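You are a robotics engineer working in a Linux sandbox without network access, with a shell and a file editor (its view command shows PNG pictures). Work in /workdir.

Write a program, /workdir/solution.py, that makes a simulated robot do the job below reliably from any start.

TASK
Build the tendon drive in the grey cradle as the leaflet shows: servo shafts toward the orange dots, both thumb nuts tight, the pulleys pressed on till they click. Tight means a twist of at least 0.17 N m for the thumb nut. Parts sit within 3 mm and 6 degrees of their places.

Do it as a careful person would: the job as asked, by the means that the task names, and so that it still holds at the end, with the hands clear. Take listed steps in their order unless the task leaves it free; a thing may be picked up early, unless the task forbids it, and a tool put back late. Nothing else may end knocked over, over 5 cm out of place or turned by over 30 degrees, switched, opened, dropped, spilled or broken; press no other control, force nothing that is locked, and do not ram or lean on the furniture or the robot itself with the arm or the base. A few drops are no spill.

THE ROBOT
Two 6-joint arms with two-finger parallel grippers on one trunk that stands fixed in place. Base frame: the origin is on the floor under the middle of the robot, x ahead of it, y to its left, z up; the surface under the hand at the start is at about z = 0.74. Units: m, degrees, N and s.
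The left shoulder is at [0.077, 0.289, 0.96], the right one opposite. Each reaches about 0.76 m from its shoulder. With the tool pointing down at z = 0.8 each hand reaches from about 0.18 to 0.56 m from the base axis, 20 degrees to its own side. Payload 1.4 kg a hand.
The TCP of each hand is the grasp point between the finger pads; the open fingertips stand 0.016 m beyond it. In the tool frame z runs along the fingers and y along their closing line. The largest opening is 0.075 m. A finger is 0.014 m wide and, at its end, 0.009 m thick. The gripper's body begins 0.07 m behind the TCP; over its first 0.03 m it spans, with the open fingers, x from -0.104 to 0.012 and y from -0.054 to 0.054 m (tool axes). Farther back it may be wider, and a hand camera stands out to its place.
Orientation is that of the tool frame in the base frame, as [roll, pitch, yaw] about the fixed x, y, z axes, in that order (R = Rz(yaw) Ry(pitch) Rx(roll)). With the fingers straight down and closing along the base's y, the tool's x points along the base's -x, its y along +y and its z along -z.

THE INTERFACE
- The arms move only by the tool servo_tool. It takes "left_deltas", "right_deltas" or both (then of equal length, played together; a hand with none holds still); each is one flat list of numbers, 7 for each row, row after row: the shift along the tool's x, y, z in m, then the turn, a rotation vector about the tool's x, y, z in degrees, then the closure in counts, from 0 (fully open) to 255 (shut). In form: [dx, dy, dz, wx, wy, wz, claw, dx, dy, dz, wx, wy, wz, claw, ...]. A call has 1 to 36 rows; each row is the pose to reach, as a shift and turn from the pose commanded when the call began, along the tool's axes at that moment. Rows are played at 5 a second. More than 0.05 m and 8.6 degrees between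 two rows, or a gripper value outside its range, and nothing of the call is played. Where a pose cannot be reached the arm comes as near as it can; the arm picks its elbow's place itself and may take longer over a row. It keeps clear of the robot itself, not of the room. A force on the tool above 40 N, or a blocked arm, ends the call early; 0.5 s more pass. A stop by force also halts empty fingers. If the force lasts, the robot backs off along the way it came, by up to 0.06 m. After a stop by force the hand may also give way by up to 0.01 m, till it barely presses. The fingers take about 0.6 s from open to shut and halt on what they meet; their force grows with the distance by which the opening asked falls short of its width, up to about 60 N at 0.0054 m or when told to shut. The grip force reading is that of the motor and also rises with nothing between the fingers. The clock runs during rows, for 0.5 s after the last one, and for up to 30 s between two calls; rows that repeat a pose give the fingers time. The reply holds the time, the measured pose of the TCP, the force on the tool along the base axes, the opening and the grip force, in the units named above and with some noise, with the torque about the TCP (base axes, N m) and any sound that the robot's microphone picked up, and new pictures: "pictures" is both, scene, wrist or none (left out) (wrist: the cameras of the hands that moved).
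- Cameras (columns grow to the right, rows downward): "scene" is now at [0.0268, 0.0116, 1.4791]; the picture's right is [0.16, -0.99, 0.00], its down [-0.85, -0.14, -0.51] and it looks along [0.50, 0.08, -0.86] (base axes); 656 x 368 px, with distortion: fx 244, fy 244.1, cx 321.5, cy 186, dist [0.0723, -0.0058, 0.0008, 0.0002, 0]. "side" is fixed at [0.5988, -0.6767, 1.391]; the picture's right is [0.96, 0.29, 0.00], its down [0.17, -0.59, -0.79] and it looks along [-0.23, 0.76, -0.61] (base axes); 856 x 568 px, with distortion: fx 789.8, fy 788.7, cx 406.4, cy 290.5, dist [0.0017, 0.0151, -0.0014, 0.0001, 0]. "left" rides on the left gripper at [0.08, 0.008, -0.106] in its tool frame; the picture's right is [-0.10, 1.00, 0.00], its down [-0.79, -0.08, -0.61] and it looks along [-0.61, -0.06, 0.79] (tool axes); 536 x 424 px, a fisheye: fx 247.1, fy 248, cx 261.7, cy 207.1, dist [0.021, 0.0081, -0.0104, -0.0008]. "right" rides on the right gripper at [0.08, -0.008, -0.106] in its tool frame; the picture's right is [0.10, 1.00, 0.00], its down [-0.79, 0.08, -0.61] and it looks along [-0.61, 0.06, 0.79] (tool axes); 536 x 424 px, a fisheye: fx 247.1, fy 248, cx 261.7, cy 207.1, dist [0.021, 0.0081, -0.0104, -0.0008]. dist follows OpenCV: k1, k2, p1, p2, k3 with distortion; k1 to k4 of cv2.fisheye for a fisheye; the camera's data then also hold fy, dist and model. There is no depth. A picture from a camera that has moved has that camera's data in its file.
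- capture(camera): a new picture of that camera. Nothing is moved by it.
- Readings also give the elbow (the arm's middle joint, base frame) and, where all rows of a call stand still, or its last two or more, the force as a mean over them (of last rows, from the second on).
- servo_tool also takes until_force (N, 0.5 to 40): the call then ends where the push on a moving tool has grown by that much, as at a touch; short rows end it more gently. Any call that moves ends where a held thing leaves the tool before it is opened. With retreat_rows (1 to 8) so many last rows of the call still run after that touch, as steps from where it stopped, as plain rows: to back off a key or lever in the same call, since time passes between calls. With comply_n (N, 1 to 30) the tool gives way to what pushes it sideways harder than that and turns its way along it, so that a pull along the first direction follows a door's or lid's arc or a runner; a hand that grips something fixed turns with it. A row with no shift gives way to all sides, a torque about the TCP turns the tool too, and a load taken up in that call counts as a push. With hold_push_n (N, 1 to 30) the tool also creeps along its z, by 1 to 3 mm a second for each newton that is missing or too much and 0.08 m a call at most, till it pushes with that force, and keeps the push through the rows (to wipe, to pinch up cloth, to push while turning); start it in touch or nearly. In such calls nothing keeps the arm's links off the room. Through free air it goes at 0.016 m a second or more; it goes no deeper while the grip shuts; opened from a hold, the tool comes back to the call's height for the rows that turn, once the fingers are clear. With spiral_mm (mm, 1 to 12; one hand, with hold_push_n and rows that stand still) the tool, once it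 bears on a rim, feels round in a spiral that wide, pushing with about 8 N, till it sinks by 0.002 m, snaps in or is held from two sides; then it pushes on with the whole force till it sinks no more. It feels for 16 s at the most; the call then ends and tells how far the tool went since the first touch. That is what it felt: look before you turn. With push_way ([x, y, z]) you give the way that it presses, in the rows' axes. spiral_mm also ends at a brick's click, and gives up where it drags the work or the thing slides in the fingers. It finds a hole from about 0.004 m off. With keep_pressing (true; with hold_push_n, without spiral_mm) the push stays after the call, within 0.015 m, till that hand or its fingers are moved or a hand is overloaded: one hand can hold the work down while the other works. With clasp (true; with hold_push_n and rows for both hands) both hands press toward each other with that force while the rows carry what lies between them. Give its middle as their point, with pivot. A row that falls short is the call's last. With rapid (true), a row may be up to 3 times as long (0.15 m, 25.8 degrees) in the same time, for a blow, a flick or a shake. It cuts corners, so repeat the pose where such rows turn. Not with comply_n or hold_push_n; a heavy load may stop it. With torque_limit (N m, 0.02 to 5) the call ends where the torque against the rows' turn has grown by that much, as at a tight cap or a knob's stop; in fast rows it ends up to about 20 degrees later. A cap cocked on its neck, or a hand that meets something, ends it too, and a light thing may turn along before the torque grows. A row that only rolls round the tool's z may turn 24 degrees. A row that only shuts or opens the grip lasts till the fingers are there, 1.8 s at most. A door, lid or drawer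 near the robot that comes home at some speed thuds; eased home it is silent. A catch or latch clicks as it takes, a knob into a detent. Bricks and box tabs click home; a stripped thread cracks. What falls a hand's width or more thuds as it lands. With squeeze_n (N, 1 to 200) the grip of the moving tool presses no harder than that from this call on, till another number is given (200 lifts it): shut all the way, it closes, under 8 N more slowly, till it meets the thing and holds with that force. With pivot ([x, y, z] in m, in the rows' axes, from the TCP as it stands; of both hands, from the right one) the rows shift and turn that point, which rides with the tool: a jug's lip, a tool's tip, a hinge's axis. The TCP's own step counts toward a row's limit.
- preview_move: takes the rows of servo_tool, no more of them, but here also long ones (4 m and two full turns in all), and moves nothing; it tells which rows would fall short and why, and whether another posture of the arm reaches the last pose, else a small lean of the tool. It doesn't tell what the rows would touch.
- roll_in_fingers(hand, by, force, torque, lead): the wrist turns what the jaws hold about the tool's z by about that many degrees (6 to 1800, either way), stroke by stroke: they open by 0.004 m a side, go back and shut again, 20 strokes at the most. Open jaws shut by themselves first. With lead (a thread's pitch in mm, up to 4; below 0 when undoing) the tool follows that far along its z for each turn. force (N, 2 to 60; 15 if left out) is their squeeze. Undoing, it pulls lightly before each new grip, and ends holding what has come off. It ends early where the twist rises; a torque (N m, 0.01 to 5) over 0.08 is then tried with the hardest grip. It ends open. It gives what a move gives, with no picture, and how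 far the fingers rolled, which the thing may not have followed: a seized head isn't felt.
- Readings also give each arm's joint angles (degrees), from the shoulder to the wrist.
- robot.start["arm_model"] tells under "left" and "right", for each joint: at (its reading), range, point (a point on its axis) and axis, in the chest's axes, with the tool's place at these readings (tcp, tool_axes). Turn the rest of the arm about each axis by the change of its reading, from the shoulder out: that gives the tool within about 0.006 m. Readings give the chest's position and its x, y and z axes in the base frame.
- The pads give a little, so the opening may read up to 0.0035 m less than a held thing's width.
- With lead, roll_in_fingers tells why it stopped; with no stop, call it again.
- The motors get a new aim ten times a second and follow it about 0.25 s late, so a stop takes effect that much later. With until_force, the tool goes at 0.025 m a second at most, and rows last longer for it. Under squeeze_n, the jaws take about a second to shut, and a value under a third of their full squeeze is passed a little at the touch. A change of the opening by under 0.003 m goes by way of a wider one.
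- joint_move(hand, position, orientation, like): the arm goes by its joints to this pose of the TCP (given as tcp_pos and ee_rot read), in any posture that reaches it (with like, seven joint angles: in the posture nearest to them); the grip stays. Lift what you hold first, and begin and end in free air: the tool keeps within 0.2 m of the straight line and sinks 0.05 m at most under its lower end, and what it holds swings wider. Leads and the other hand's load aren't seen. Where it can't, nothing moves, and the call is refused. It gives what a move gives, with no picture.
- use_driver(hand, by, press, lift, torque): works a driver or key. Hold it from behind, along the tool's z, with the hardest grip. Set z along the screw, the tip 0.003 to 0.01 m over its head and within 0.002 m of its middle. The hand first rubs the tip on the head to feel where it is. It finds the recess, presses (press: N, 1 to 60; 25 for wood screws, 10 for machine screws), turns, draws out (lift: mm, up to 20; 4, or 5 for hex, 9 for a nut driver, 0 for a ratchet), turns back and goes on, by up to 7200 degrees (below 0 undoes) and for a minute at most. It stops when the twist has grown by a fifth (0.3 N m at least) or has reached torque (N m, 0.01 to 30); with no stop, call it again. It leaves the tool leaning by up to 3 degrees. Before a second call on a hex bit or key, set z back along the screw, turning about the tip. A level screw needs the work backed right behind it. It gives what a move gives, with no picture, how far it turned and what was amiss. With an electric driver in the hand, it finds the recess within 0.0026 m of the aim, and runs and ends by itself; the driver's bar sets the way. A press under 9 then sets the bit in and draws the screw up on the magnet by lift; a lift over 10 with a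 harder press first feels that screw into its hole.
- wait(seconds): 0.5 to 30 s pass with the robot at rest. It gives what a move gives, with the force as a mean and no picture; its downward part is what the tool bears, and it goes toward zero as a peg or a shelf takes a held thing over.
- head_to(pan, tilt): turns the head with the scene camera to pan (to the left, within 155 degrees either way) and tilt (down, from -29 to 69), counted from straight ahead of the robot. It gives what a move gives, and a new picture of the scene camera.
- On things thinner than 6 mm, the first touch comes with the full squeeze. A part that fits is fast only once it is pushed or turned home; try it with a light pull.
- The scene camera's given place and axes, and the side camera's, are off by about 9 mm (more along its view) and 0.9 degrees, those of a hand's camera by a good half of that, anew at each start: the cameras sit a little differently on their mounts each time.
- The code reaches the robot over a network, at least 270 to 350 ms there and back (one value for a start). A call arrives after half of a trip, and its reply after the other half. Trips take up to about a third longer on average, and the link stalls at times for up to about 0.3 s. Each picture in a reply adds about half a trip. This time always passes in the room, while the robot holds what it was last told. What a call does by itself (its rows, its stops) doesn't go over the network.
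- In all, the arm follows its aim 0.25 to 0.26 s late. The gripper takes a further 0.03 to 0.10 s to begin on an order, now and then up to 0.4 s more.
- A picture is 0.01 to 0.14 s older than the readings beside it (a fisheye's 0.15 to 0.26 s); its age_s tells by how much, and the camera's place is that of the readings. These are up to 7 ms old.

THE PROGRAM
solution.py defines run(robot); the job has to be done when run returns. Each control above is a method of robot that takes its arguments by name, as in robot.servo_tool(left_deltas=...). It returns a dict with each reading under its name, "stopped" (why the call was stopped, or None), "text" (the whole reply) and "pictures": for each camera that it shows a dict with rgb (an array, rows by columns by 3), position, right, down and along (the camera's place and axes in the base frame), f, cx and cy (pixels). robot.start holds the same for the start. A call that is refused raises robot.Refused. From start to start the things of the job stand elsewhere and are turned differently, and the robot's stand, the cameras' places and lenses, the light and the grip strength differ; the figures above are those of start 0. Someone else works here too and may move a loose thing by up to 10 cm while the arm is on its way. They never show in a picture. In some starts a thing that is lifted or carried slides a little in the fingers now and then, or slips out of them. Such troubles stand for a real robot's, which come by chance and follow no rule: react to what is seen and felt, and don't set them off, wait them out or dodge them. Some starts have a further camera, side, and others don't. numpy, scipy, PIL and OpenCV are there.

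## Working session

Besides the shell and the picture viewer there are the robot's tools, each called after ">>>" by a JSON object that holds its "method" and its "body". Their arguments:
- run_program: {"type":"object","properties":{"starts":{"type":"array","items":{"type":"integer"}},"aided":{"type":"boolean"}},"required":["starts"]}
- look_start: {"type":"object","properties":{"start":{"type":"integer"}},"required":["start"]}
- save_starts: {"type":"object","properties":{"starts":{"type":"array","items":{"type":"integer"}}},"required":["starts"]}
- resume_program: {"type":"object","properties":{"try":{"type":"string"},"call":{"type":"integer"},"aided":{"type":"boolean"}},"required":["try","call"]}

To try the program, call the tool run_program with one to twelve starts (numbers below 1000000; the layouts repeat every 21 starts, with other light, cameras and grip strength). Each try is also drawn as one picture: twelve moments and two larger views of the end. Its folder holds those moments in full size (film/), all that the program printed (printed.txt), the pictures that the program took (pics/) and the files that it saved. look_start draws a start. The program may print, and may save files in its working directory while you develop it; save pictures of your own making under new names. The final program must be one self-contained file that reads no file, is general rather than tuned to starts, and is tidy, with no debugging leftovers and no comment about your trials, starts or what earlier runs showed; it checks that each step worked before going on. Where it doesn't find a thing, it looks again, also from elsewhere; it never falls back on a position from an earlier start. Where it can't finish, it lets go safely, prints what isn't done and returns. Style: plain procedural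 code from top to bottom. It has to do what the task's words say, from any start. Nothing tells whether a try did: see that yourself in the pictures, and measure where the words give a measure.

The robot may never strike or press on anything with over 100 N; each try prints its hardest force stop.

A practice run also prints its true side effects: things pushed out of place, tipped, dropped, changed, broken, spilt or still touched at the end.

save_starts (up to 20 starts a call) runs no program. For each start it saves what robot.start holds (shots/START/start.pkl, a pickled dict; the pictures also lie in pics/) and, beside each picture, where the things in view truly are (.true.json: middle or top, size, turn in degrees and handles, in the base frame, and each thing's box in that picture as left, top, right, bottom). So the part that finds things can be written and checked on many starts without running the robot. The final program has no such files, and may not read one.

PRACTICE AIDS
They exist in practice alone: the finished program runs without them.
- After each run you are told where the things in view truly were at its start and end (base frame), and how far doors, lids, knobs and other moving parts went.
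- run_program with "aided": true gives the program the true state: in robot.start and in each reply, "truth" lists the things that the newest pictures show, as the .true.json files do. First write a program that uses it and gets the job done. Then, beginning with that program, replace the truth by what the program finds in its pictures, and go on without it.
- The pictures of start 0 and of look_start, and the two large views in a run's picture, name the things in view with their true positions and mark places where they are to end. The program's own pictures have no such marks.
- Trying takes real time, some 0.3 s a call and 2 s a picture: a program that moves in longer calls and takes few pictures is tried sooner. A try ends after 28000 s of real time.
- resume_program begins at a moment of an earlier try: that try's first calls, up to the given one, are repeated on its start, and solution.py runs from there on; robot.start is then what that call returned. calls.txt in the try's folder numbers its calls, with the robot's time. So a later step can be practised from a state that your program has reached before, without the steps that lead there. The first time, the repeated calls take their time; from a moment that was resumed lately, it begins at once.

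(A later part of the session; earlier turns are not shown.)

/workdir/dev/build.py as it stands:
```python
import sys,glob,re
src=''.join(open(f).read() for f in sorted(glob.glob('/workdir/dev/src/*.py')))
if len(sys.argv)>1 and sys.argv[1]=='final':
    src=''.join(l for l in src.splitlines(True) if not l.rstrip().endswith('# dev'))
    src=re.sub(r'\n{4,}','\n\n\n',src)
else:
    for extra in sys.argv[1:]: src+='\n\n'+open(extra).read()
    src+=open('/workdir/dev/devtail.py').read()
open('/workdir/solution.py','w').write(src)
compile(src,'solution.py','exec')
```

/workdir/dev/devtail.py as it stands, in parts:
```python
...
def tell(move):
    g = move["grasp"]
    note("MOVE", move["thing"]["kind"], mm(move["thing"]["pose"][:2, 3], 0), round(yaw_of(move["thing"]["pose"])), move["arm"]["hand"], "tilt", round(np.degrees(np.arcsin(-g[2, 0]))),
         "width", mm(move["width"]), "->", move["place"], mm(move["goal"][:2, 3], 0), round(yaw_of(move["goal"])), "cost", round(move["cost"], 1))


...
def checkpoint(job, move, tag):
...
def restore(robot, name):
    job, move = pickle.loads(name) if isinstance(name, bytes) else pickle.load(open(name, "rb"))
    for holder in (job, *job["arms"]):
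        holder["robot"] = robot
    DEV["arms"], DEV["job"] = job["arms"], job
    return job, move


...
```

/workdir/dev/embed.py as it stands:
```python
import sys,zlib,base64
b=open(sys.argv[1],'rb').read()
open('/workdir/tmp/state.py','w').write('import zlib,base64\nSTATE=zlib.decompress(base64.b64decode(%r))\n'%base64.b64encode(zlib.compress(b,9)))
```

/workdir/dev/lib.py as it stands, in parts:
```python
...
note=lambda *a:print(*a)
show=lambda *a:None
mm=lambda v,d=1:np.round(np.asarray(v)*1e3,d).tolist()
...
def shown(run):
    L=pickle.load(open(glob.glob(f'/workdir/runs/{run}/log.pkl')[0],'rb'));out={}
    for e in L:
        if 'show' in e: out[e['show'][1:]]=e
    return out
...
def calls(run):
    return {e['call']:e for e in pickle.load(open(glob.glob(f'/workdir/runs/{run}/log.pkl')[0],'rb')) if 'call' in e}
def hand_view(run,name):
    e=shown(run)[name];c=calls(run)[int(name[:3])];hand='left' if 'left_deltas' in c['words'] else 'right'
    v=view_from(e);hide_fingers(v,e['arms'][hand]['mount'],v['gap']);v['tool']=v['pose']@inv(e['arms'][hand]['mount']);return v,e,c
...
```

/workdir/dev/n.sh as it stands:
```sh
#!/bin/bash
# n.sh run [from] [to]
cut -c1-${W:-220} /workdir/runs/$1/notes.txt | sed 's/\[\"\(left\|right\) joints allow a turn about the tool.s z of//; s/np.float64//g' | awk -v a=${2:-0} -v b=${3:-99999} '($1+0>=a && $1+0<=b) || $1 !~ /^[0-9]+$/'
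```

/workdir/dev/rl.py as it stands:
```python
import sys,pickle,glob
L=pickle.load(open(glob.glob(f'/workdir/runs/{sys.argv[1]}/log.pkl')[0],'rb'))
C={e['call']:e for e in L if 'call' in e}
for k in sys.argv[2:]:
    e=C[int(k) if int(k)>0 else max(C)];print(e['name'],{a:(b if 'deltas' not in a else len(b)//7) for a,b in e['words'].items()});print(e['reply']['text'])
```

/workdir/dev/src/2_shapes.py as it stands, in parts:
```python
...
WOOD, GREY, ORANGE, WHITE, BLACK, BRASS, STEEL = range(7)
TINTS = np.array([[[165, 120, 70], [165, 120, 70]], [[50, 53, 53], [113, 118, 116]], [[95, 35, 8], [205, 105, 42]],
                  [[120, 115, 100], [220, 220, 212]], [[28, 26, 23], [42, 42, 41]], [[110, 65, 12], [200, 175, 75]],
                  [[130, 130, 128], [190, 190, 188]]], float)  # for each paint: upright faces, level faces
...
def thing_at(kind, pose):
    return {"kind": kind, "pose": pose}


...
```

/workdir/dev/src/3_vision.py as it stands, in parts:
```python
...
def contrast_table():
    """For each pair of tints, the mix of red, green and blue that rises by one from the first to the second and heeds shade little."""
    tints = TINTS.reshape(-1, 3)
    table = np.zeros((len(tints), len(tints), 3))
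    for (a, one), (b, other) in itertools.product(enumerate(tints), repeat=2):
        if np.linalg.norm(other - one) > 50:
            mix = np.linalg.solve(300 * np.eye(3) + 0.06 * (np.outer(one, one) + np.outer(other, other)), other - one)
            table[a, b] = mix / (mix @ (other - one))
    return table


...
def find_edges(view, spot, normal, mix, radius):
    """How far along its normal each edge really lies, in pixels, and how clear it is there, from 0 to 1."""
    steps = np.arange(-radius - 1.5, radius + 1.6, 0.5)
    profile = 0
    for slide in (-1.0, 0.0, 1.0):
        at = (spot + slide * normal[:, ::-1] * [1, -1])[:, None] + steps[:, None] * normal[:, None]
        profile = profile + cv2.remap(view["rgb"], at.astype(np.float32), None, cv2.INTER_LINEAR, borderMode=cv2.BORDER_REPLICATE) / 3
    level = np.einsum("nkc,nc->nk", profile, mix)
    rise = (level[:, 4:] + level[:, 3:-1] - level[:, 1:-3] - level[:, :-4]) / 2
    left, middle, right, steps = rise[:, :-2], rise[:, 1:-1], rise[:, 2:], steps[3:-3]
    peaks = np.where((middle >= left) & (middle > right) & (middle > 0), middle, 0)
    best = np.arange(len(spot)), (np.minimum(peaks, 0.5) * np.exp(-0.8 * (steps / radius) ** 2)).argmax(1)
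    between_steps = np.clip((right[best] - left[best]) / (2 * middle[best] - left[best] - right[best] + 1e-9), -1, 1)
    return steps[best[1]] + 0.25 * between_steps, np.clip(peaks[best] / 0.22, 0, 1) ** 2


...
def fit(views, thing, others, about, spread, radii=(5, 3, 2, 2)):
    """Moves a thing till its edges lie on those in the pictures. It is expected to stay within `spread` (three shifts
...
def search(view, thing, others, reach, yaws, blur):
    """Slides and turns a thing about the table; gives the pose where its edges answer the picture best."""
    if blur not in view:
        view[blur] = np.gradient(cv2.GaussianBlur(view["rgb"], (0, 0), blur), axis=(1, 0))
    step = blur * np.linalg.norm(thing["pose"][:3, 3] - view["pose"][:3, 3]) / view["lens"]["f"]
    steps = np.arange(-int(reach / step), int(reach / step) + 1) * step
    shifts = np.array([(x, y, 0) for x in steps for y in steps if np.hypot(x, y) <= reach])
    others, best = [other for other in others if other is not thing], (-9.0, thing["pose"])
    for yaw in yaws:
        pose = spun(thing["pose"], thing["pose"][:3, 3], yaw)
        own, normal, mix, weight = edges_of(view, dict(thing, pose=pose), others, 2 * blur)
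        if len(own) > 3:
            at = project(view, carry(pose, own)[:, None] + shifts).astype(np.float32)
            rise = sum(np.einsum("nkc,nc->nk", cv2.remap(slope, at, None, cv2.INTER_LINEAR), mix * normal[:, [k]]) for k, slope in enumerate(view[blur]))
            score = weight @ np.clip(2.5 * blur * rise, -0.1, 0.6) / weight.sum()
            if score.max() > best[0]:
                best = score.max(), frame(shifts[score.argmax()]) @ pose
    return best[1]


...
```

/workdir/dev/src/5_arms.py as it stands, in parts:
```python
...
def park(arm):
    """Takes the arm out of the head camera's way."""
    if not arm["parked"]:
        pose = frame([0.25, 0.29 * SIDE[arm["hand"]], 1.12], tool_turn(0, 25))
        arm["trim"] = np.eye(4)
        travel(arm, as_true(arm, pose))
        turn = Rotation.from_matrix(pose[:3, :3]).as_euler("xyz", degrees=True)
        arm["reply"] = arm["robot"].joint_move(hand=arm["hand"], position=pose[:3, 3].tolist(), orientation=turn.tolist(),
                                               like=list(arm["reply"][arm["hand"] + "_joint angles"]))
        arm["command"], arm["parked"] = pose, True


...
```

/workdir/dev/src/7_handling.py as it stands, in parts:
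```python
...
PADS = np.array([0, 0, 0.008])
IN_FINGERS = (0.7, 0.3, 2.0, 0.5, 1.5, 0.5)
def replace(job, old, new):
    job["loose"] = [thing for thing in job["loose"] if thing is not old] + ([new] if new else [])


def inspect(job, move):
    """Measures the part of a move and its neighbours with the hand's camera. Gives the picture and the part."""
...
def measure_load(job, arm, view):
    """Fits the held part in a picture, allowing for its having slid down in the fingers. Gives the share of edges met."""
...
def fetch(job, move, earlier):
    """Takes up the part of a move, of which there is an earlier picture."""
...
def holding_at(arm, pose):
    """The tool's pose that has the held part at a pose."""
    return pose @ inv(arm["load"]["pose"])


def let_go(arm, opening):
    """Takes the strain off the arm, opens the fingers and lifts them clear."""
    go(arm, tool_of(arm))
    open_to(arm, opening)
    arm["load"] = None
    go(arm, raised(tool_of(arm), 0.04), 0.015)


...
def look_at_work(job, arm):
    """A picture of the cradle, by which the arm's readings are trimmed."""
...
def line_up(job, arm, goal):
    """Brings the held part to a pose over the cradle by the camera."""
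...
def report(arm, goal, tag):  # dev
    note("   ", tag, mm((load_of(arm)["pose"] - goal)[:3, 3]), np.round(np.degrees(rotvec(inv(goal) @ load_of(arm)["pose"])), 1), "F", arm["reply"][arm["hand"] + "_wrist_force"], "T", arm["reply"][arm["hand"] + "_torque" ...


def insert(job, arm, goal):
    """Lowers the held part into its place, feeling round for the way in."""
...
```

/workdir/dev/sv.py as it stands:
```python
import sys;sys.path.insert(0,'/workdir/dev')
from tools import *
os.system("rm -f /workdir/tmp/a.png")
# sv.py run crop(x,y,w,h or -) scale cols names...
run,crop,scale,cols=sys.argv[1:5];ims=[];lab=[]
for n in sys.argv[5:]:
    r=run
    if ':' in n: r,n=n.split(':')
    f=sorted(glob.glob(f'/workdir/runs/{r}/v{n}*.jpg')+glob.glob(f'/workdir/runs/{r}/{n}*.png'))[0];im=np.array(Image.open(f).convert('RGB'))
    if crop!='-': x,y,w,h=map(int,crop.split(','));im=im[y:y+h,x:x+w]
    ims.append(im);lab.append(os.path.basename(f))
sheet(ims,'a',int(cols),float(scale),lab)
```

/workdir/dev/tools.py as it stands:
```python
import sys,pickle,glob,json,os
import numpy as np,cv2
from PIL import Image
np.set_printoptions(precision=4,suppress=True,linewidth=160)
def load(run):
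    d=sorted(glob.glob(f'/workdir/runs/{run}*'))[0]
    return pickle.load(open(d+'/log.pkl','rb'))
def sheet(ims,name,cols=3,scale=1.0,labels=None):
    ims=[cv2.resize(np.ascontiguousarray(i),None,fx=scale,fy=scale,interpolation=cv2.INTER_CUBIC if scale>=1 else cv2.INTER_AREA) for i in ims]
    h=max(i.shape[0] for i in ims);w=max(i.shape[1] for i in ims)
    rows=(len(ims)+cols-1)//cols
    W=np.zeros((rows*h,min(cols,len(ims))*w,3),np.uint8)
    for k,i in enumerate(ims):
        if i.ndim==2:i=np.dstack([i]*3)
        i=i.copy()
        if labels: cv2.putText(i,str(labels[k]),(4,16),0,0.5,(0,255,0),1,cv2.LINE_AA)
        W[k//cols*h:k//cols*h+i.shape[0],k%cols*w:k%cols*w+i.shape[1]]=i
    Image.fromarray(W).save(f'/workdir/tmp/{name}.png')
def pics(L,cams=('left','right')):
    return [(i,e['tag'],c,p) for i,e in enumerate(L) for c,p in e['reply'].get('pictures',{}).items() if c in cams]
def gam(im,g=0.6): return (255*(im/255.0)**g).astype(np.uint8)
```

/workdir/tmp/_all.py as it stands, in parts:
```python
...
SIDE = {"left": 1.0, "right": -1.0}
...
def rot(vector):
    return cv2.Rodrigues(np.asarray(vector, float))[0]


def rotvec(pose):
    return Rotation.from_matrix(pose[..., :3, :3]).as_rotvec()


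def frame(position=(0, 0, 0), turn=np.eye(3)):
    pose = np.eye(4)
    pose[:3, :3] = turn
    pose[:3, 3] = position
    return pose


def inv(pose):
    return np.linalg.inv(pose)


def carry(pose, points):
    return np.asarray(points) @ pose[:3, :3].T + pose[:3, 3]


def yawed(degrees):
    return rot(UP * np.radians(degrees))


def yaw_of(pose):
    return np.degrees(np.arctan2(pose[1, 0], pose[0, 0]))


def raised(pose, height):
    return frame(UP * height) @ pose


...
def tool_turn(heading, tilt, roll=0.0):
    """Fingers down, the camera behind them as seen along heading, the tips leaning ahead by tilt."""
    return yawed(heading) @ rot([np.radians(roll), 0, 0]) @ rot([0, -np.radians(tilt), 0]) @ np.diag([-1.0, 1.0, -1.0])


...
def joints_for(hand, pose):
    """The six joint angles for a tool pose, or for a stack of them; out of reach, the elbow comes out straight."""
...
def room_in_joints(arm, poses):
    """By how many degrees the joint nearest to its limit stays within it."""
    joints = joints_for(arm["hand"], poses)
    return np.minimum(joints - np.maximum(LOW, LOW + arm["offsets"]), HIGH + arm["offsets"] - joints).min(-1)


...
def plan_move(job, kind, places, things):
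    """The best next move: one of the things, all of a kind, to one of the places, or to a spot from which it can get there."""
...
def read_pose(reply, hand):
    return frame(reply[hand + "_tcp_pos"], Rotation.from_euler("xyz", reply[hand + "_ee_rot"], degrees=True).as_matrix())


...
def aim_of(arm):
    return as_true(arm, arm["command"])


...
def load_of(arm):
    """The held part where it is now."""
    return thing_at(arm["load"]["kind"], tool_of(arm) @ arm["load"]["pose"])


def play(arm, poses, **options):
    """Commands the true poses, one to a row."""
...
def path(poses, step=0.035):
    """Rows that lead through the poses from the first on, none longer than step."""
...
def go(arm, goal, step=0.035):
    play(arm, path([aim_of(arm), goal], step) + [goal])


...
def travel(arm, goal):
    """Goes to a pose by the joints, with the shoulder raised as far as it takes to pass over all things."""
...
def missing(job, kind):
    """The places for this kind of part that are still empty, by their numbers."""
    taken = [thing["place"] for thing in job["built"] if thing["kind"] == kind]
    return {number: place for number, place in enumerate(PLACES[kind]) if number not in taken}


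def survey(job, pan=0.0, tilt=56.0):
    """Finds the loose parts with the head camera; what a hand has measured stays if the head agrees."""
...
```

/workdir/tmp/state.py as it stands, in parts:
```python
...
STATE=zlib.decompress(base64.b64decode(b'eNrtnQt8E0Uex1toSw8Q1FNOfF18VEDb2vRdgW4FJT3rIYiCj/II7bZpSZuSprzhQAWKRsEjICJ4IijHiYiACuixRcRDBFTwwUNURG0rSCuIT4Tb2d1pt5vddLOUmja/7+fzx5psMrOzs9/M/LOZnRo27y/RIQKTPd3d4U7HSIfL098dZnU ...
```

>>> {"method": "resume_program", "body": {"try": "011_start10", "call": 289, "aided": true}}

```text
start 10: the program ran to its end; ended at 617 s after 44 calls; force stops 0; side effects: wh nut1 is still touched; picture: runs/012_start10/film.png
truly, at the start (base frame, m): servo middle [0.46, 0.329, 0.765], turned -139.0 degrees; servo middle [0.357, 0.152, 0.765], turned -27.0 degrees; servo middle [0.309, 0.193, 0.765], turned 177.0 degrees; clamp plate middle [0.548, 0.145, 0.756], turned -105.0 degrees; thumb nut middle [0.502, -0.007, 0.746], turned 112.0 degrees; thumb nut middle [0.385, -0.078, 0.746], turned -138.0 degrees; tendon pulley middle [0.406, -0.135, 0.747], turned 80.0 degrees; tendon pulley middle [0.374, 0.245, 0.747], turned -167.0 degrees; tendon pulley middle [0.342, 0.032, 0.747], turned 4.0 degrees; plate rest middle [0.548, 0.145, 0.747], turned -105.0 degrees; folded orange t-shirt middle [0.466, -0.387, 0.792], turned -90.0 degrees; folded orange t-shirt middle [0.466, -0.392, 0.771], turned -89.0 degrees
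truly, at the end (base frame, m): servo middle [0.436, 0.112, 0.771], turned -90.0 degrees; servo middle [0.436, 0.188, 0.771], turned -90.0 degrees; servo middle [0.436, 0.15, 0.771], turned 90.0 degrees; clamp plate middle [0.436, 0.151, 0.785], turned -90.0 degrees; thumb nut middle [0.502, -0.007, 0.746], turned 112.0 degrees; thumb nut middle [0.436, 0.065, 0.794], turned 90.0 degrees; tendon pulley middle [0.406, -0.135, 0.747], turned 80.0 degrees; tendon pulley middle [0.374, 0.245, 0.747], turned -167.0 degrees; tendon pulley middle [0.342, 0.032, 0.747], turned 4.0 degrees; plate rest middle [0.548, 0.145, 0.747], turned -105.0 degrees; leaflet middle [0.78, 0.243, 0.873], turned -80.0 degrees; folded orange t-shirt middle [0.466, -0.387, 0.792], turned -90.0 degrees; folded orange t-shirt middle [0.466, -0.392, 0.771], turned -89.0 degrees; folded orange t-shirt middle [0.466, -0.387, 0.75], turned -91.0 degrees
calls 44 sim 616.7 real 67 cpu 2
```

```bash
cd /workdir && dev/n.sh 012_start10
```

```text
7 575s     settled 4 [-0.3  1.3 -1.8] 2.0
8 576s 0.0236 56.6
8 576s CHECKPOINT turned
9 577s     more [0.6 0.5 2.5] [ 0.3 -0.3  1.2] F [7.1, -3.4, 0.4] T [-0.01, 0.11, 0.21] : [230.0, -10.0]"]
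10 578s     more [0.3 0.9 2.1] [ 0.6 -0.  -0.7] F [-3.2, -0.1, 0.2] T [0.05, 0.03, 0.16] : [230.0, -10.0]"]
11 579s [([0.436, 0.065, 0.794], 120.0, [0.787, 0.801])] [0.0, -0.2, 0.19]
12 581s     more [0.3 0.4 2.2] [ 0.4 -0.  -2.3] F [-2.8, 0.9, 2.2] T [0.12, 0.0, 0.15] : [230.0, -10.0]"]
13 582s     more [0.7 0.3 2.4] [ 0.5 -0.1 -4.3] F [0.5, -0.4, 0.7] T [0.07, 0.12, 0.19] : [230.0, -10.0]"]
14 583s [([0.436, 0.065, 0.794], 119.0, [0.787, 0.801])] [-0.03, -0.12, 0.16]
15 584s     more [0.5 0.  2.4] [ 0.6 -0.1 -5.8] F [-0.2, 0.3, -0.3] T [0.06, 0.17, 0.23] : [220.0, -10.0]"]
16 585s     more [-0.3 -0.3  2.5] [ 0.5  0.  -7.8] F [-6.8, 3.6, -0.5] T [-0.04, 0.03, 0.45] : [220.0, -20.0]"]
17 586s [([0.436, 0.065, 0.794], 116.0, [0.787, 0.801])] [0.02, 0.05, 0.27]
18 587s     more [0.4 0.1 2.3] [ 0.6  0.  -9.8] F [-1.1, 1.1, 0.5] T [0.08, 0.1, 0.32] : [220.0, -20.0]"]
19 588s     more [0.8 0.7 2.7] [  0.6  -0.  -11.8] F [4.0, -2.8, 0.5] T [0.08, -0.06, 0.42] : [220.0, -20.0]"]
20 590s [([0.436, 0.065, 0.794], 113.0, [0.787, 0.801])] [0.09, 0.0, 0.23]
21 591s     more [-1.5 -1.   2.1] [  0.9   0.1 -13.7] F [-5.4, 2.5, -0.3] T [-0.09, -0.19, 0.43] : [220.0, -20.0]"]
22 592s     more [-0.5  0.   2.2] [  1.    0.1 -15.6] F [-7.6, 2.8, 0.0] T [-0.08, -0.44, 0.42] : [210.0, -20.0]"]
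23 593s [([0.436, 0.065, 0.794], 110.0, [0.787, 0.801])] [-0.03, -0.12, 0.31]
24 594s     more [-0.1 -0.1  2.4] [  0.8  -0.  -19.9] F [-2.8, 0.0, 0.3] T [0.28, 0.2, 0.37] : [210.0, -30.0]"]
25 595s     more [ 0.2 -0.5  2.8] [  1.   -0.  -24.8] F [6.3, -3.8, 0.6] T [0.03, 0.13, 0.63] : [200.0, -30.0]"]
26 596s [([0.436, 0.065, 0.794], 102.0, [0.787, 0.801])] [0.21, 0.22, 0.36]
27 598s     more [ 0.6 -0.   2.8] [  0.8   0.1 -29.2] F [5.0, -2.9, 0.1] T [0.22, 0.05, 0.71] : [200.0, -40.0]"]
28 599s     more [-0.6 -0.5  2.3] [  1.1   0.3 -33.7] F [-5.9, 1.7, -0.2] T [0.14, -0.05, 0.57] : [190.0, -40.0]"]
29 600s [([0.436, 0.065, 0.794], 95.0, [0.787, 0.801])] [0.12, 0.11, 0.51]
30 601s     more [ 0.  -0.8  2.4] [  1.1   0.5 -38.7] F [-3.9, 1.4, 1.1] T [0.32, 0.16, 0.55] : [190.0, -50.0]"]
31 602s     more [0.7 0.  2.3] [  0.8   0.1 -44.1] F [-3.9, 1.9, 0.2] T [0.06, 0.13, 0.48] : [180.0, -50.0]"]
32 603s [([0.436, 0.065, 0.794], 92.0, [0.787, 0.801])] [0.18, 0.26, 0.4]
33 604s     more [ 1.9 -0.6  3.1] [  0.3   0.2 -50. ] F [9.1, -5.1, -0.4] T [0.11, 0.08, 0.45] : [180.0, -60.0]"]
34 606s     more [ 0.9 -0.1  2.6] [  0.2  -0.2 -55.3] F [-2.8, 2.6, 5.0] T [0.18, 0.21, 0.31] : [170.0, -60.0]"]
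35 607s [([0.436, 0.065, 0.794], 92.0, [0.787, 0.801])] [-0.05, -0.01, 0.3]
36 608s     more [ 1.5 -1.1  3.1] [ -0.   -0.4 -60.7] F [7.5, -2.9, -0.5] T [0.04, 0.1, 0.22] : [170.0, -70.0]"]
37 609s     more [ 0.5 -0.5  2.8] [  0.6  -0.1 -64.7] F [-4.6, 1.2, -0.8] T [0.12, 0.04, 0.46] : [160.0, -70.0]"]
38 610s [([0.436, 0.065, 0.794], 92.0, [0.787, 0.801])] [0.12, 0.07, 0.43]
39 611s     more [ 1.1 -0.4  2.8] [  0.4  -0.2 -68.3] F [-4.1, 1.5, -0.5] T [0.11, 0.12, 0.59] : [160.0, -80.0]"]
40 612s     more [ 2.8 -1.   3.1] [  0.2  -0.3 -73.6] F [7.1, -3.2, 0.7] T [-0.03, 0.11, 0.65] : [150.0, -80.0]"]
41 613s [([0.436, 0.065, 0.794], 90.0, [0.787, 0.801])] [0.15, 0.17, 0.5]
42 615s     more [ 2.5 -1.3  3.1] [  0.   -0.1 -79.2] F [2.0, -1.2, 1.2] T [0.23, 0.1, 0.46] : [150.0, -90.0]"]
43 616s     more [ 0.4 -0.5  2.5] [  0.4  -0.5 -85.3] F [-12.5, 5.7, -0.5] T [-0.08, -0.2, 0.41] : [140.0, -90.0]"]
44 617s [([0.436, 0.065, 0.794], 90.0, [0.787, 0.801])] [-0.07, -0.05, 0.32]
```

```bash
cd /workdir && python3 dev/sv.py 009_start10 420,280,220,220 2 4 013 020 025 031; ls runs/011_start10/pics | head -20
```

```text
281_left.json
281_left.png
287_left.json
287_left.png
294_left.json
294_left.png
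300_left.json
300_left.png
307_left.json
307_left.png
313_left.json
313_left.png
320_left.json
320_left.png
324_left.json
324_left.png
329_left.json
329_left.png
333_left.json
333_left.png
```

View /workdir/tmp/a.png

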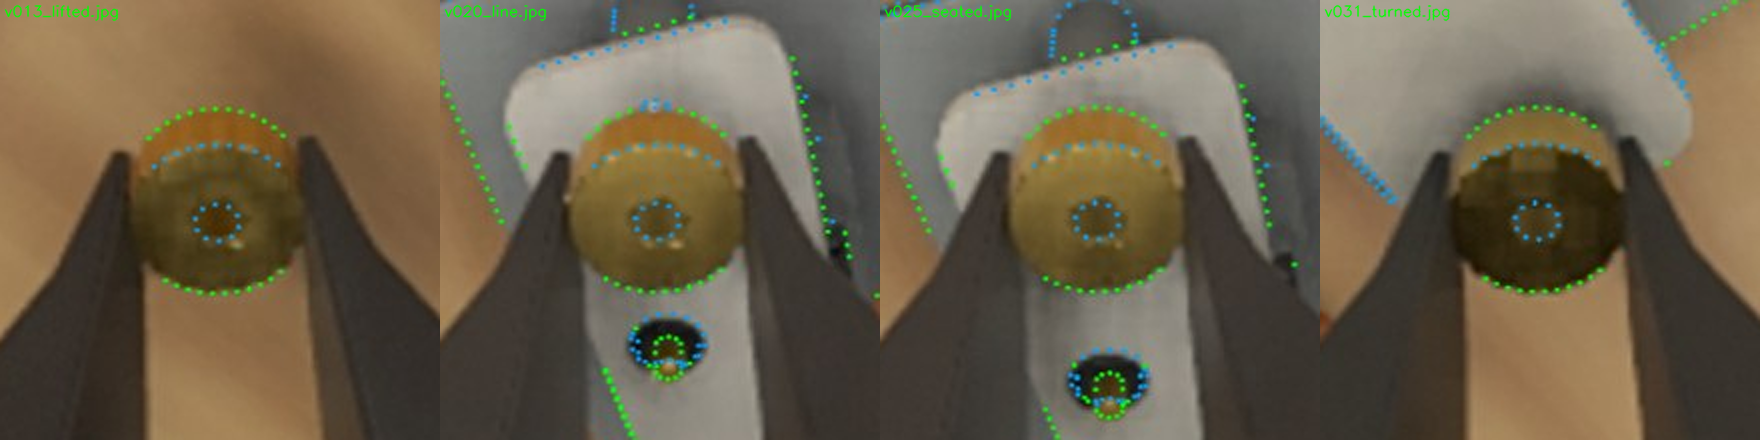

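```bash
cd /workdir && python3 - <<'E'
p='dev/src/3_vision.py';s=open(p).read()
s=s.replace('''    """For each pair of tints, the mix of red, green and blue that rises by one from the first to the second and heeds shade little."""
    tints = TINTS.reshape(-1, 3)
    table = np.zeros((len(tints), len(tints), 3))
''','''    """For each pair of tints, the mix of red, green and blue that rises by one from the first to the second and heeds shade
    little. A fourth number lets any change of colour count at the top of brass, which mirrors what is over it."""
    tints = TINTS.reshape(-1, 3)
    table = np.zeros((len(tints), len(tints), 4))
''').replace('''            table[a, b] = mix / (mix @ (other - one))
''','''            table[a, b] = *mix / (mix @ (other - one)), 0.007 * (2 * BRASS + 1 in (a, b))
''').replace('''    level = np.einsum("nkc,nc->nk", profile, mix)
    rise = (level[:, 4:] + level[:, 3:-1] - level[:, 1:-3] - level[:, :-4]) / 2
''','''    change = (profile[:, 4:] + profile[:, 3:-1] - profile[:, 1:-3] - profile[:, :-4]) / 2
    rise = np.maximum(np.einsum("nkc,nc->nk", change, mix[:, :3]), np.linalg.norm(change, axis=2) * mix[:, 3:])
''').replace('mix * normal[:, [k]]','mix[:, :3] * normal[:, [k]]')
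open(p,'w').write(s)
E
cat > tmp/u7.py <<'E'
import sys;sys.path.insert(0,'/workdir/dev')
from lib import *
truth_miss=lambda *a:''
for run in sys.argv[1:]:
    S=shown(run);C=calls(run)
    for n,e in S.items():
        if not any(k in n for k in ('lifted','line','seated','turned')): continue
        v,e,c=hand_view(run,n);A=e['arms']['left' if 'left_deltas' in c['words'] else 'right'];load=A['load'];tool=v['tool']
        about = frame(carry(tool, PADS), yawed(yaw_of(tool[:, 1:]) - 90))
        for d in (0,-0.003,-0.007):
          fits = [fit([v], thing_at(load["kind"], raised(tool @ load["taken"], -d-slide)), e['things'][1:]+e['others'], about, IN_FINGERS, (4, 3, 2, 2)) for slide in (0, 0.004, 0.008)]
          print(n,d,[(round(float(f['share']),2),mm((inv(about)@f['pose']@inv(tool@load['taken'])@about)[[0,2],3])) for f in fits])
E
python3 tmp/u7.py 009_start10; tail -1 runs/012_start10/calls.txt; python3 dev/embed.py runs/012_start10/state008.pkl; cat > dev/x3.py <<'E'
def run(robot):
    job, move = restore(robot, STATE)
    arm = move["arm"]
    let_go(arm, 0.034)
    job["built"].append(dict(thing_at("nut", move["goal"]), place=move["place"]))
    kind = "pulley"
    survey(job)
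    move = plan_move(job, kind, missing(job, kind), [thing for thing in job["loose"] if thing["kind"] == kind])
    for _ in range(2):
        tell(move)  # dev
        arm = move["arm"]
        view, thing = inspect(job, move)
        move = plan_move(job, kind, missing(job, kind), [thing])
        if move["arm"] is arm:
            break
    tell(move)
    play(arm, [aim_of(arm)], squeeze_n=25)
    fetch(job, move, view)
    arm, goal, entry = move["arm"], move["goal"], 0.0065
    travel(arm, raised(holding_at(arm, goal), entry + 0.025))
    measure_load(job, arm, look_at_work(job, arm))
    line_up(job, arm, raised(goal, entry + 0.005))
    checkpoint(job, move, "lined")
    for depth in range(5):
        go(arm, raised(aim_of(arm), -0.004), 0.004)
        report(arm, goal, "down")
    view = look_at_work(job, arm)
    measure_load(job, arm, view)
    report(arm, goal, "seen")
    show("seated", view, [load_of(arm), *job["built"]], job["loose"])
    checkpoint(job, move, "on")
    play(arm, [aim_of(arm)] * 5, squeeze_n=200)
    for k in range(9):
        go(arm, raised(aim_of(arm), -0.007), 0.004)
        report(arm, goal, "push")
        if k % 3 == 2:
            view = look_at_work(job, arm)
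            measure_load(job, arm, view)
            show("pushed", view, [load_of(arm), *job["built"]], job["loose"])
    checkpoint(job, move, "pushed")
E
python3 dev/build.py tmp/state.py dev/x3.py
```

```text
013_lifted 0 [(0.8, [0.2, 0.9]), (0.8, [0.7, 0.0]), (0.15, [-0.2, -8.6])]
013_lifted -0.003 [(0.8, [-0.2, 1.6]), (0.8, [0.3, 0.7]), (0.15, [-0.6, -7.7])]
013_lifted -0.007 [(0.78, [-0.7, 2.5]), (0.8, [-0.2, 1.6]), (0.8, [0.3, 0.7])]
020_line 0 [(0.84, [0.1, 0.7]), (0.83, [0.8, -0.3]), (0.26, [-0.2, -8.7])]
020_line -0.003 [(0.81, [-0.3, 1.5]), (0.84, [0.3, 0.5]), (0.27, [-0.7, -7.9])]
020_line -0.007 [(0.78, [-0.9, 2.3]), (0.81, [-0.3, 1.5]), (0.84, [0.3, 0.5])]
025_seated 0 [(0.78, [0.1, 0.7]), (0.78, [0.7, -0.4]), (0.3, [-0.3, -8.7])]
025_seated -0.003 [(0.77, [-0.3, 1.4]), (0.78, [0.3, 0.4]), (0.28, [-0.7, -7.9])]
025_seated -0.007 [(0.72, [-0.9, 2.4]), (0.77, [-0.3, 1.4]), (0.78, [0.3, 0.4])]
031_turned 0 [(0.67, [0.2, 1.0]), (0.17, [-0.6, -7.2]), (0.19, [-0.1, -8.5])]
031_turned -0.003 [(0.66, [-0.3, 1.6]), (0.67, [0.3, 0.7]), (0.18, [-0.5, -7.6])]
031_turned -0.007 [(0.59, [-0.7, 2.5]), (0.66, [-0.3, 1.6]), (0.67, [0.3, 0.7])]
333 616.7 s servo_tool
```

>>> {"method": "resume_program", "body": {"try": "012_start10", "call": 297, "aided": true}}

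```text
start 10: the program ran to its end; ended at 586 s after 4 calls; force stops 0; side effects: none; picture: runs/013_start10/film.png
truly, at the start (base frame, m): servo middle [0.46, 0.329, 0.765], turned -139.0 degrees; servo middle [0.357, 0.152, 0.765], turned -27.0 degrees; servo middle [0.309, 0.193, 0.765], turned 177.0 degrees; clamp plate middle [0.548, 0.145, 0.756], turned -105.0 degrees; thumb nut middle [0.502, -0.007, 0.746], turned 112.0 degrees; thumb nut middle [0.385, -0.078, 0.746], turned -138.0 degrees; tendon pulley middle [0.406, -0.135, 0.747], turned 80.0 degrees; tendon pulley middle [0.374, 0.245, 0.747], turned -167.0 degrees; tendon pulley middle [0.342, 0.032, 0.747], turned 4.0 degrees; plate rest middle [0.548, 0.145, 0.747], turned -105.0 degrees; folded orange t-shirt middle [0.466, -0.387, 0.792], turned -90.0 degrees; folded orange t-shirt middle [0.466, -0.392, 0.771], turned -89.0 degrees
truly, at the end (base frame, m): servo middle [0.436, 0.112, 0.771], turned -90.0 degrees; servo middle [0.436, 0.188, 0.771], turned -90.0 degrees; servo middle [0.436, 0.15, 0.771], turned 90.0 degrees; clamp plate middle [0.436, 0.151, 0.786], turned -90.0 degrees; thumb nut middle [0.502, -0.007, 0.746], turned 112.0 degrees; thumb nut middle [0.436, 0.065, 0.794], turned 122.0 degrees; tendon pulley middle [0.406, -0.135, 0.747], turned 80.0 degrees; tendon pulley middle [0.374, 0.245, 0.747], turned -167.0 degrees; tendon pulley middle [0.342, 0.032, 0.747], turned 4.0 degrees; folded orange t-shirt middle [0.466, -0.387, 0.792], turned -90.0 degrees; folded orange t-shirt middle [0.466, -0.392, 0.771], turned -89.0 degrees; folded orange t-shirt middle [0.466, -0.387, 0.75], turned -91.0 degrees
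                        ~~~~~~~~~^^^^^^^^^^^^^^^^
  File "solution.py", line 826, in head_view
    park(arm)
    ~~~~^^^^^
  File "solution.py", line 792, in park
    travel(arm, as_true(arm, pose))
    ~~~~~~^^^^^^^^^^^^^^^^^^^^^^^^^
  File "solution.py", line 784, in travel
    play(arm, path([aim_of(arm), *poses, goal], 0.045) + [goal])
    ~~~~^^^^^^^^^^^^^^^^^^^^^^^^^^^^^^^^^^^^^^^^^^^^^^^^^^^^^^^^
  File "solution.py", line 727, in play
    raise Setback(f"the {hand} arm was stopped: {arm['reply']['stopped'] or 'out of reach'}")
<run_path>.Setback: the left arm was stopped: out of reach

calls 4 sim 585.5 real 6 cpu 1
```

```bash
cd /workdir && dev/n.sh 013_start10
```

```text
4 586s Traceback (most recent call last):
  File "solution.py", line 1298, in run
    real_run(Logged(robot))
    ~~~~~~~~^^^^^^^^^^^^^^^
  File "solution.py", line 1155, in run
    survey(job)
    ~~~~~~^^^^^
  File "solution.py", line 907, in survey
    view, earlier, bare = head_view(job, pan, tilt), job["loose"], 1.0
                          ~~~~~~~~~^^^^^^^^^^^^^^^^
  File "solution.py", line 826, in head_view
    park(arm)
    ~~~~^^^^^
  File "solution.py", line 792, in park
    travel(arm, as_true(arm, pose))
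    ~~~~~~^^^^^^^^^^^^^^^^^^^^^^^^^
  File "solution.py", line 784, in travel
    play(arm, path([aim_of(arm), *poses, goal], 0.045) + [goal])
    ~~~~^^^^^^^^^^^^^^^^^^^^^^^^^^^^^^^^^^^^^^^^^^^^^^^^^^^^^^^^
  File "solution.py", line 727, in play
    raise Setback(f"the {hand} arm was stopped: {arm['reply']['stopped'] or 'out of reach'}")
<run_path>.Setback: the left arm was stopped: out of reach
```

```bash
cd /workdir && python3 dev/rl.py 013_start10 3 4; cat > tmp/u8.py <<'E'
import sys;sys.path.insert(0,'/workdir/dev')
from lib import *
C=calls('013_start10');c=C[4];rows=np.reshape(c['words']['left_deltas'],(-1,7));P=read_pose(C[3]['reply'],'left')
for r in rows:
    Q=P@frame(r[:3],rot(np.radians(r[3:6])));print(np.round(Q[:3,3],3),np.round(joints_for('left',Q)),np.round(r[3:6]))
E
python3 tmp/u8.py
```

```text
servo_tool {'left_deltas': 4}
time_s: 580.7
left_tcp_pos: [0.436, 0.0716, 0.8416]
left_ee_rot: [177.7, 0.3, -90.8]
left_wrist_force: [8.8, -3.1, -1.2]
left_torque: [-0.02, 0.09, -0.06]
left_finger_gap: 0.0345
left_grip_force: 0.1
left_joint angles: [25.8, 40.0, 0.0, 82.4, 59.9, 89.3, 115.1]
left_elbow: [0.2305, 0.2168, 1.1638]
right_tcp_pos: [0.25, -0.2901, 1.12]
right_ee_rot: [179.9, 25.0, 179.7]
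right_wrist_force: [0.3, -0.1, 0.6]
right_torque: [-0.03, 0.02, 0.0]
right_finger_gap: 0.0749
right_grip_force: 0.0
right_joint angles: [3.5, -20.9, 0.0, 88.2, 87.8, 91.4, 3.4]
right_elbow: [-0.0175, -0.3038, 1.2102]
left joints allow a turn about the tool's z of: [240.0, 0.0]
chest position: [0.0001, -0.0001, 0.9598]
chest axes: [[1.0, 0.0, 0.0], [0.0, 1.0, 0.0], [0.0, 0.0, 1.0]]
head pan, tilt: [-0.1, 56.0]
servo_tool {'left_deltas': 20}
time_s: 585.5
left_tcp_pos: [0.2497, 0.2739, 1.1167]
left_ee_rot: [-178.4, 24.7, -174.4]
left_wrist_force: [1.2, 0.5, 2.4]
left_torque: [-0.01, 0.0, -0.01]
left_finger_gap: 0.0345
left_grip_force: 0.0
left_joint angles: [8.6, -20.9, 0.0, 89.1, 87.4, 94.3, 13.0]
left_elbow: [-0.0147, 0.3075, 1.2045]
left hand out of reach, approached as far as the arm can: row 20 (row 20: joint 4 at its end (1 is at the shoulder); short by 0.011 m and 2.0 degrees)
right_tcp_pos: [0.25, -0.2901, 1.12]
right_ee_rot: [179.9, 25.0, 179.7]
right_wrist_force: [-0.2, -0.1, 0.4]
right_torque: [0.0, -0.03, 0.03]
right_finger_gap: 0.0749
right_grip_force: 0.1
right_joint angles: [3.5, -20.9, 0.0, 88.2, 87.8, 91.4, 3.4]
right_elbow: [-0.0175, -0.3038, 1.2102]
left joints allow a turn about the tool's z of: [50.0, -100.0]
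chest position: [0.0001, -0.0001, 0.9598]
chest axes: [[1.0, 0.0, 0.0], [0.0, 1.0, 0.0], [0.0, 0.0, 1.0]]
head pan, tilt: [-0.1, 56.0]
[0.436 0.072 0.842] [ 26.  40.  82.  60.  89. 115.] [-0. -0. -0.]
[0.434 0.081 0.863] [ 25.  37.  83.  61.  89. 109.] [1. 0. 5.]
[0.431 0.09  0.884] [ 24.  33.  83.  63.  90. 104.] [3. 1. 9.]
[0.426 0.101 0.905] [23. 30. 84. 64. 90. 98.] [ 4.  1. 14.]
[0.421 0.112 0.925] [21. 27. 84. 66. 90. 92.] [ 6.  1. 18.]
[0.414 0.123 0.944] [20. 23. 85. 67. 90. 87.] [ 7.  0. 23.]
[0.406 0.134 0.962] [19. 20. 85. 69. 91. 81.] [ 9. -0. 27.]
[0.398 0.146 0.979] [18. 17. 86. 70. 91. 75.] [10. -1. 32.]
[0.388 0.158 0.996] [17. 13. 86. 71. 91. 70.] [12. -2. 36.]
[0.378 0.17  1.011] [16. 10. 86. 73. 91. 64.] [13. -3. 41.]
[0.366 0.182 1.026] [15.  7. 87. 75. 91. 59.] [14. -4. 45.]
[0.354 0.194 1.04 ] [14.  3. 87. 76. 92. 53.] [15. -5. 50.]
[0.341 0.206 1.053] [13.  0. 88. 78. 92. 47.] [17. -7. 54.]
[0.328 0.218 1.065] [12. -3. 88. 79. 92. 42.] [18. -9. 59.]
[0.314 0.229 1.076] [12. -6. 88. 81. 93. 36.] [ 18. -10.  63.]
[0.3   0.24  1.087] [ 11. -10.  88.  82.  93.  31.] [ 19. -12.  68.]
[0.285 0.251 1.096] [ 10. -13.  89.  84.  93.  26.] [ 20. -14.  72.]
[0.27  0.261 1.105] [  9. -16.  89.  86.  94.  20.] [ 20. -17.  76.]
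[0.255 0.271 1.112] [  9. -19.  89.  87.  94.  15.] [ 21. -19.  80.]
[0.239 0.28  1.119] [  9. -23.  89.  89.  95.  10.] [ 21. -22.  85.]
```

```bash
cd /workdir && python3 - <<'E'
p='dev/src/5_arms.py';s=open(p).read()
s=s.replace('pose = frame([0.25, 0.29 * SIDE[arm["hand"]], 1.12], tool_turn(0, 25))','pose = frame([0.27, 0.3 * SIDE[arm["hand"]], 1.14], tool_turn(0, 38))')
open(p,'w').write(s)
s=open('dev/x3.py').read()
s=s.replace('''    survey(job)
''','''    survey(job)
    probes = []
    for heading in (-90, -45, 0, 30):
        for tilt in (0, 15, 30, 45):
            for z in (0.757, 0.80, 0.85):
                for y in (0.0,):
                    poses = [frame([x, y, z], tool_turn(heading, tilt)) for x in np.arange(0.40, 0.19, -0.01)]
                    poses = [pose for pose in poses if room_in_joints(dict(arm, offsets=np.zeros(6)), pose) > 1]
                    if poses:
                        steps = [inv(arm["command"]) @ pose for pose in poses]
                        rows = [float(value) for step in steps for value in (*step[:3, 3], *np.degrees(rotvec(step)), 100)]
                        try:
                            probes.append((heading, tilt, z, poses, robot.preview_move(left_deltas=rows)["text"]))
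                        except robot.Refused as why:
                            note(why)
    pickle.dump(probes, open("probes.pkl", "wb"))
''')
open('dev/x3.py','w').write(s)
E
python3 dev/build.py tmp/state.py dev/x3.py; python3 - <<'E'
import sys;sys.path.insert(0,'/workdir/dev')
from lib import *
print(joints_for('left',frame([0.27,0.3,1.14],tool_turn(0,38))))
E
```

```text
[ -0.     -26.5555  90.8581  77.6974  90.       0.    ]
```

>>> {"method": "resume_program", "body": {"try": "012_start10", "call": 297, "aided": true}}

```text
start 10: the program ran to its end; ended at 678 s after 95 calls; force stops 0; side effects: wh servo2 is still touched; wh pulley2 is still touched; picture: runs/014_start10/film.png
truly, at the start (base frame, m): servo middle [0.46, 0.329, 0.765], turned -139.0 degrees; servo middle [0.357, 0.152, 0.765], turned -27.0 degrees; servo middle [0.309, 0.193, 0.765], turned 177.0 degrees; clamp plate middle [0.548, 0.145, 0.756], turned -105.0 degrees; thumb nut middle [0.502, -0.007, 0.746], turned 112.0 degrees; thumb nut middle [0.385, -0.078, 0.746], turned -138.0 degrees; tendon pulley middle [0.406, -0.135, 0.747], turned 80.0 degrees; tendon pulley middle [0.374, 0.245, 0.747], turned -167.0 degrees; tendon pulley middle [0.342, 0.032, 0.747], turned 4.0 degrees; plate rest middle [0.548, 0.145, 0.747], turned -105.0 degrees; folded orange t-shirt middle [0.466, -0.387, 0.792], turned -90.0 degrees; folded orange t-shirt middle [0.466, -0.392, 0.771], turned -89.0 degrees
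truly, at the end (base frame, m): servo middle [0.436, 0.112, 0.771], turned -90.0 degrees; servo middle [0.436, 0.188, 0.771], turned -90.0 degrees; servo middle [0.436, 0.15, 0.771], turned 90.0 degrees; clamp plate middle [0.436, 0.151, 0.786], turned -90.0 degrees; thumb nut middle [0.502, -0.007, 0.746], turned 112.0 degrees; thumb nut middle [0.436, 0.065, 0.794], turned 122.0 degrees; tendon pulley middle [0.406, -0.135, 0.747], turned 80.0 degrees; tendon pulley middle [0.374, 0.245, 0.747], turned -167.0 degrees; tendon pulley middle [0.438, 0.152, 0.802], turned 21.0 degrees; plate rest middle [0.548, 0.145, 0.747], turned -105.0 degrees; leaflet middle [0.78, 0.243, 0.873], turned -80.0 degrees; folded orange t-shirt middle [0.466, -0.387, 0.792], turned -90.0 degrees; folded orange t-shirt middle [0.466, -0.392, 0.771], turned -89.0 degrees; folded orange t-shirt middle [0.466, -0.387, 0.75], turned -91.0 degrees
calls 95 sim 678.2 real 89 cpu 13
```

```bash
cd /workdir && dev/n.sh 014_start10; python3 - <<'E'
import pickle
for h,t,z,poses,text in pickle.load(open('/workdir/runs/014_start10/probes.pkl','rb'))[20:30]:
    print(h,t,z,len(poses),round(poses[0][0,3],2),text[:330].replace('\n',' | '))
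E
```

```text
7 589s survey [('re', 550.0, 131.0, 0), ('pu', 401.0, -146.0, 0.9), ('pu', 376.0, 238.0, 0.86), ('pu', 338.0, 25.0, 0.85), ('nu', 500.0, -19.0, 1.0)]
55 589s MOVE pulley [338.  25.] 0 left tilt 0 width 28.1 -> 1 [427. 141.] -111 cost 1.7
58 618s   inspect 1.0 [ 0.2 -0.1  0. ] 0
58 618s MOVE pulley [339.  25.] 0 left tilt 0 width 28.1 -> 1 [427. 141.] -111 cost 1.7
61 624s   hover 0.97 [338.8  25.5 740.3] [0.3 0.6 0.3] 0.5
63 628s     settled 2 [ 0.2  0.2 -0.3] 0.3
66 631s     settled 3 [-0.9  0.5  0.6] 0.28
67 634s   gripped 26.9 28.1 21.6 [-0.2 -0.9  0.5]
69 636s     load [0.67, 0.69, 0.49] [ 0.  -0.   0.3] [-0.  -0.5  0. ] gap 26.9 ERR [-1.4  0.7  0.5] true [ -96. -115.   45.] tilt 1
71 640s     work 0.94 [-0.4 -1.7  0. ] [ 0.1 -0.1 -0. ]
71 640s     load [0.61, 0.62, 0.2] [ 0.  -0.1  0.3] [-0.  -0.3  0. ] gap 26.9 ERR [-0.6 -0.5 -0.6] true [-8. -2. 83.] tilt 0
75 646s     settled 4 [0.8 0.8 0.4] 0.04
76 647s     work 0.95 [-0.3  0.  -0.4] [ 0.1  0.1 -0. ]
76 647s     load [0.57, 0.58, 0.36] [ 0.  -0.   0.2] [-0.  -0.4  0. ] gap 26.9 ERR [-0.5 -0.4 -0.5] true [-9.  1. 61.] tilt 0
76 647s   lined [ 0.5  0.6 -0. ] [-0.1  0.  -0. ]
76 647s CHECKPOINT lined
77 650s     down [ 1.7 -0.2 11. ] [ 0.3  0.  -0. ] F [0.8, -1.2, 0.2] T [0.03, 0.0, 0.05] : [30.0, -200.0]"]
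78 651s     down [ 2.5 -0.7  9.6] [ 0.6 -0.1 -0. ] F [0.2, 0.7, 0.8] T [0.04, 0.02, 0.01] : [30.0, -200.0]"]
79 653s     down [ 2.  -0.5  6.5] [ 0.5 -0.1 -0. ] F [0.2, 0.9, 0.9] T [0.05, 0.01, 0.01] : [30.0, -200.0]"]
80 654s     down [ 2.4 -0.5  5.3] [ 0.6 -0.1 -0. ] F [1.0, -0.7, 3.8] T [-0.06, 0.1, 0.0] : [30.0, -200.0]"]
81 656s     down [ 2.5 -0.7  5.1] [ 0.7 -0.  -0. ] F [0.7, -1.0, 4.3] T [-0.08, 0.15, 0.01] : [30.0, -200.0]"]
82 657s     work 0.93 [-0.1  0.   0.7] [ 0.   0.1 -0. ]
82 657s     load [0.49, 0.5, 0.16] [ 0.  -0.   0.2] [-0.  -0.3  0. ] gap 26.9 ERR [-0.5 -0.5 -1.2] true [-7.  0. 56.] tilt 1
82 657s     seen [ 2.6 -0.5  5.8] [ 0.6 -0.  -0. ] F [0.2, -1.0, 5.5] T [-0.04, 0.17, 0.05] : [30.0, -200.0]"]
82 657s CHECKPOINT on
84 661s     push [ 3.1 -0.4  5.6] [ 0.6 -0.   0.1] F [-0.3, -0.6, 8.1] T [-0.03, 0.18, 0.0] : [30.0, -200.0]"]
85 663s     push [ 3.5 -0.3  5.2] [0.7 0.1 0.1] F [-1.3, -0.2, 10.5] T [-0.07, 0.22, 0.0] : [30.0, -200.0]"]
86 664s     push [ 4.  -0.7  5.3] [0.9 0.4 0.2] F [-1.9, 0.6, 12.4] T [-0.07, 0.23, 0.02] : [30.0, -200.0]"]
87 665s     work 0.94 [0.3 0.2 0.3] [ 0.  0. -0.]
87 665s     load [0.49, 0.49, 0.13] [ 0.  -0.   0.2] [-0.  -0.3  0. ] gap 26.2 ERR [-0.4 -0.4 -1.3] true [-5.  0. 56.] tilt 1
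88 668s     push [ 5.7 -0.1  5. ] [1.2 0.8 0.3] F [-3.4, 0.5, 16.9] T [-0.09, 0.24, 0.01] : [30.0, -200.0]"]
89 669s     push [ 6.3 -0.2  4.7] [1.4 1.  0.2] F [-3.5, -0.6, 19.7] T [-0.1, 0.21, -0.02] : [30.0, -200.0]"]
90 671s     push [7.1 0.1 4.5] [1.6 1.3 0.2] F [-4.3, 0.8, 23.1] T [-0.07, 0.32, -0.06] : [30.0, -200.0]"]
91 672s     work 0.94 [ 0.2 -0.3  1.2] [ 0.1  0.  -0. ]
91 672s     load [0.5, 0.51, 0.35] [ 0.  -0.   0.2] [-0.  -0.4  0. ] gap 26.2 ERR [-0.4  0.  -1.4] true [-2.  0. 56.] tilt 2
92 674s     push [ 9.4 -0.1  5.5] [1.9 2.1 0.1] F [-6.8, 0.5, 25.9] T [-0.09, 0.38, -0.01] : [30.0, -200.0]"]
93 676s     push [10.2  0.3  4.3] [2.1 2.4 0.1] F [-6.1, -1.3, 28.4] T [-0.09, 0.39, -0.03] : [30.0, -200.0]"]
94 677s     push [10.8  1.6 -0.1] [1.9 3.1 0.3] F [-6.9, -0.1, 28.5] T [-0.13, 0.33, -0.05] : [30.0, -200.0]"]
95 678s     work 0.93 [ 1.7 -0.5  3.5] [-0.1 -0.2 -0. ]
95 678s     load [0.43, 0.45, 0.17] [ 0.3 -0.1  1.5] [-0.  -0.5  0. ] gap 26.2 ERR [ 0.4 -0.6 -1. ] true [ 2.  2. 55.] tilt 5
95 678s CHECKPOINT pushed
-45 30 0.85 21 0.4 every row is in reach
-45 45 0.757 21 0.4 left hand would fall short: row 14, 15, 16, 17, 18, 19, 20, 21 (row 14: the arm would meet the robot's body; short by 0.006 m and 0.0 degrees; no clear posture reaches the last pose from here)
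-45 45 0.8 21 0.4 left hand would fall short: row 14, 15, 16, 17, 18, 19, 20, 21 (row 14: the arm would meet the robot's body; short by 0.008 m and 0.0 degrees; no clear posture reaches the last pose from here)
-45 45 0.85 21 0.4 every row is in reach
0 0 0.757 21 0.4 every row is in reach
0 0 0.8 21 0.4 every row is in reach
0 0 0.85 21 0.4 every row is in reach
0 15 0.757 21 0.4 left hand would fall short: row 12, 13, 14, 15, 16, 17, 18, 19, 20, 21 (row 12: the arm would meet the robot's body; short by 0.005 m and 0.0 degrees; no clear posture reaches the last pose from here; it does with the tool turned by [0.0, 15.0, 0.0] degrees about the base axes)
0 15 0.8 21 0.4 every row is in reach
0 15 0.85 21 0.4 every row is in reach
```

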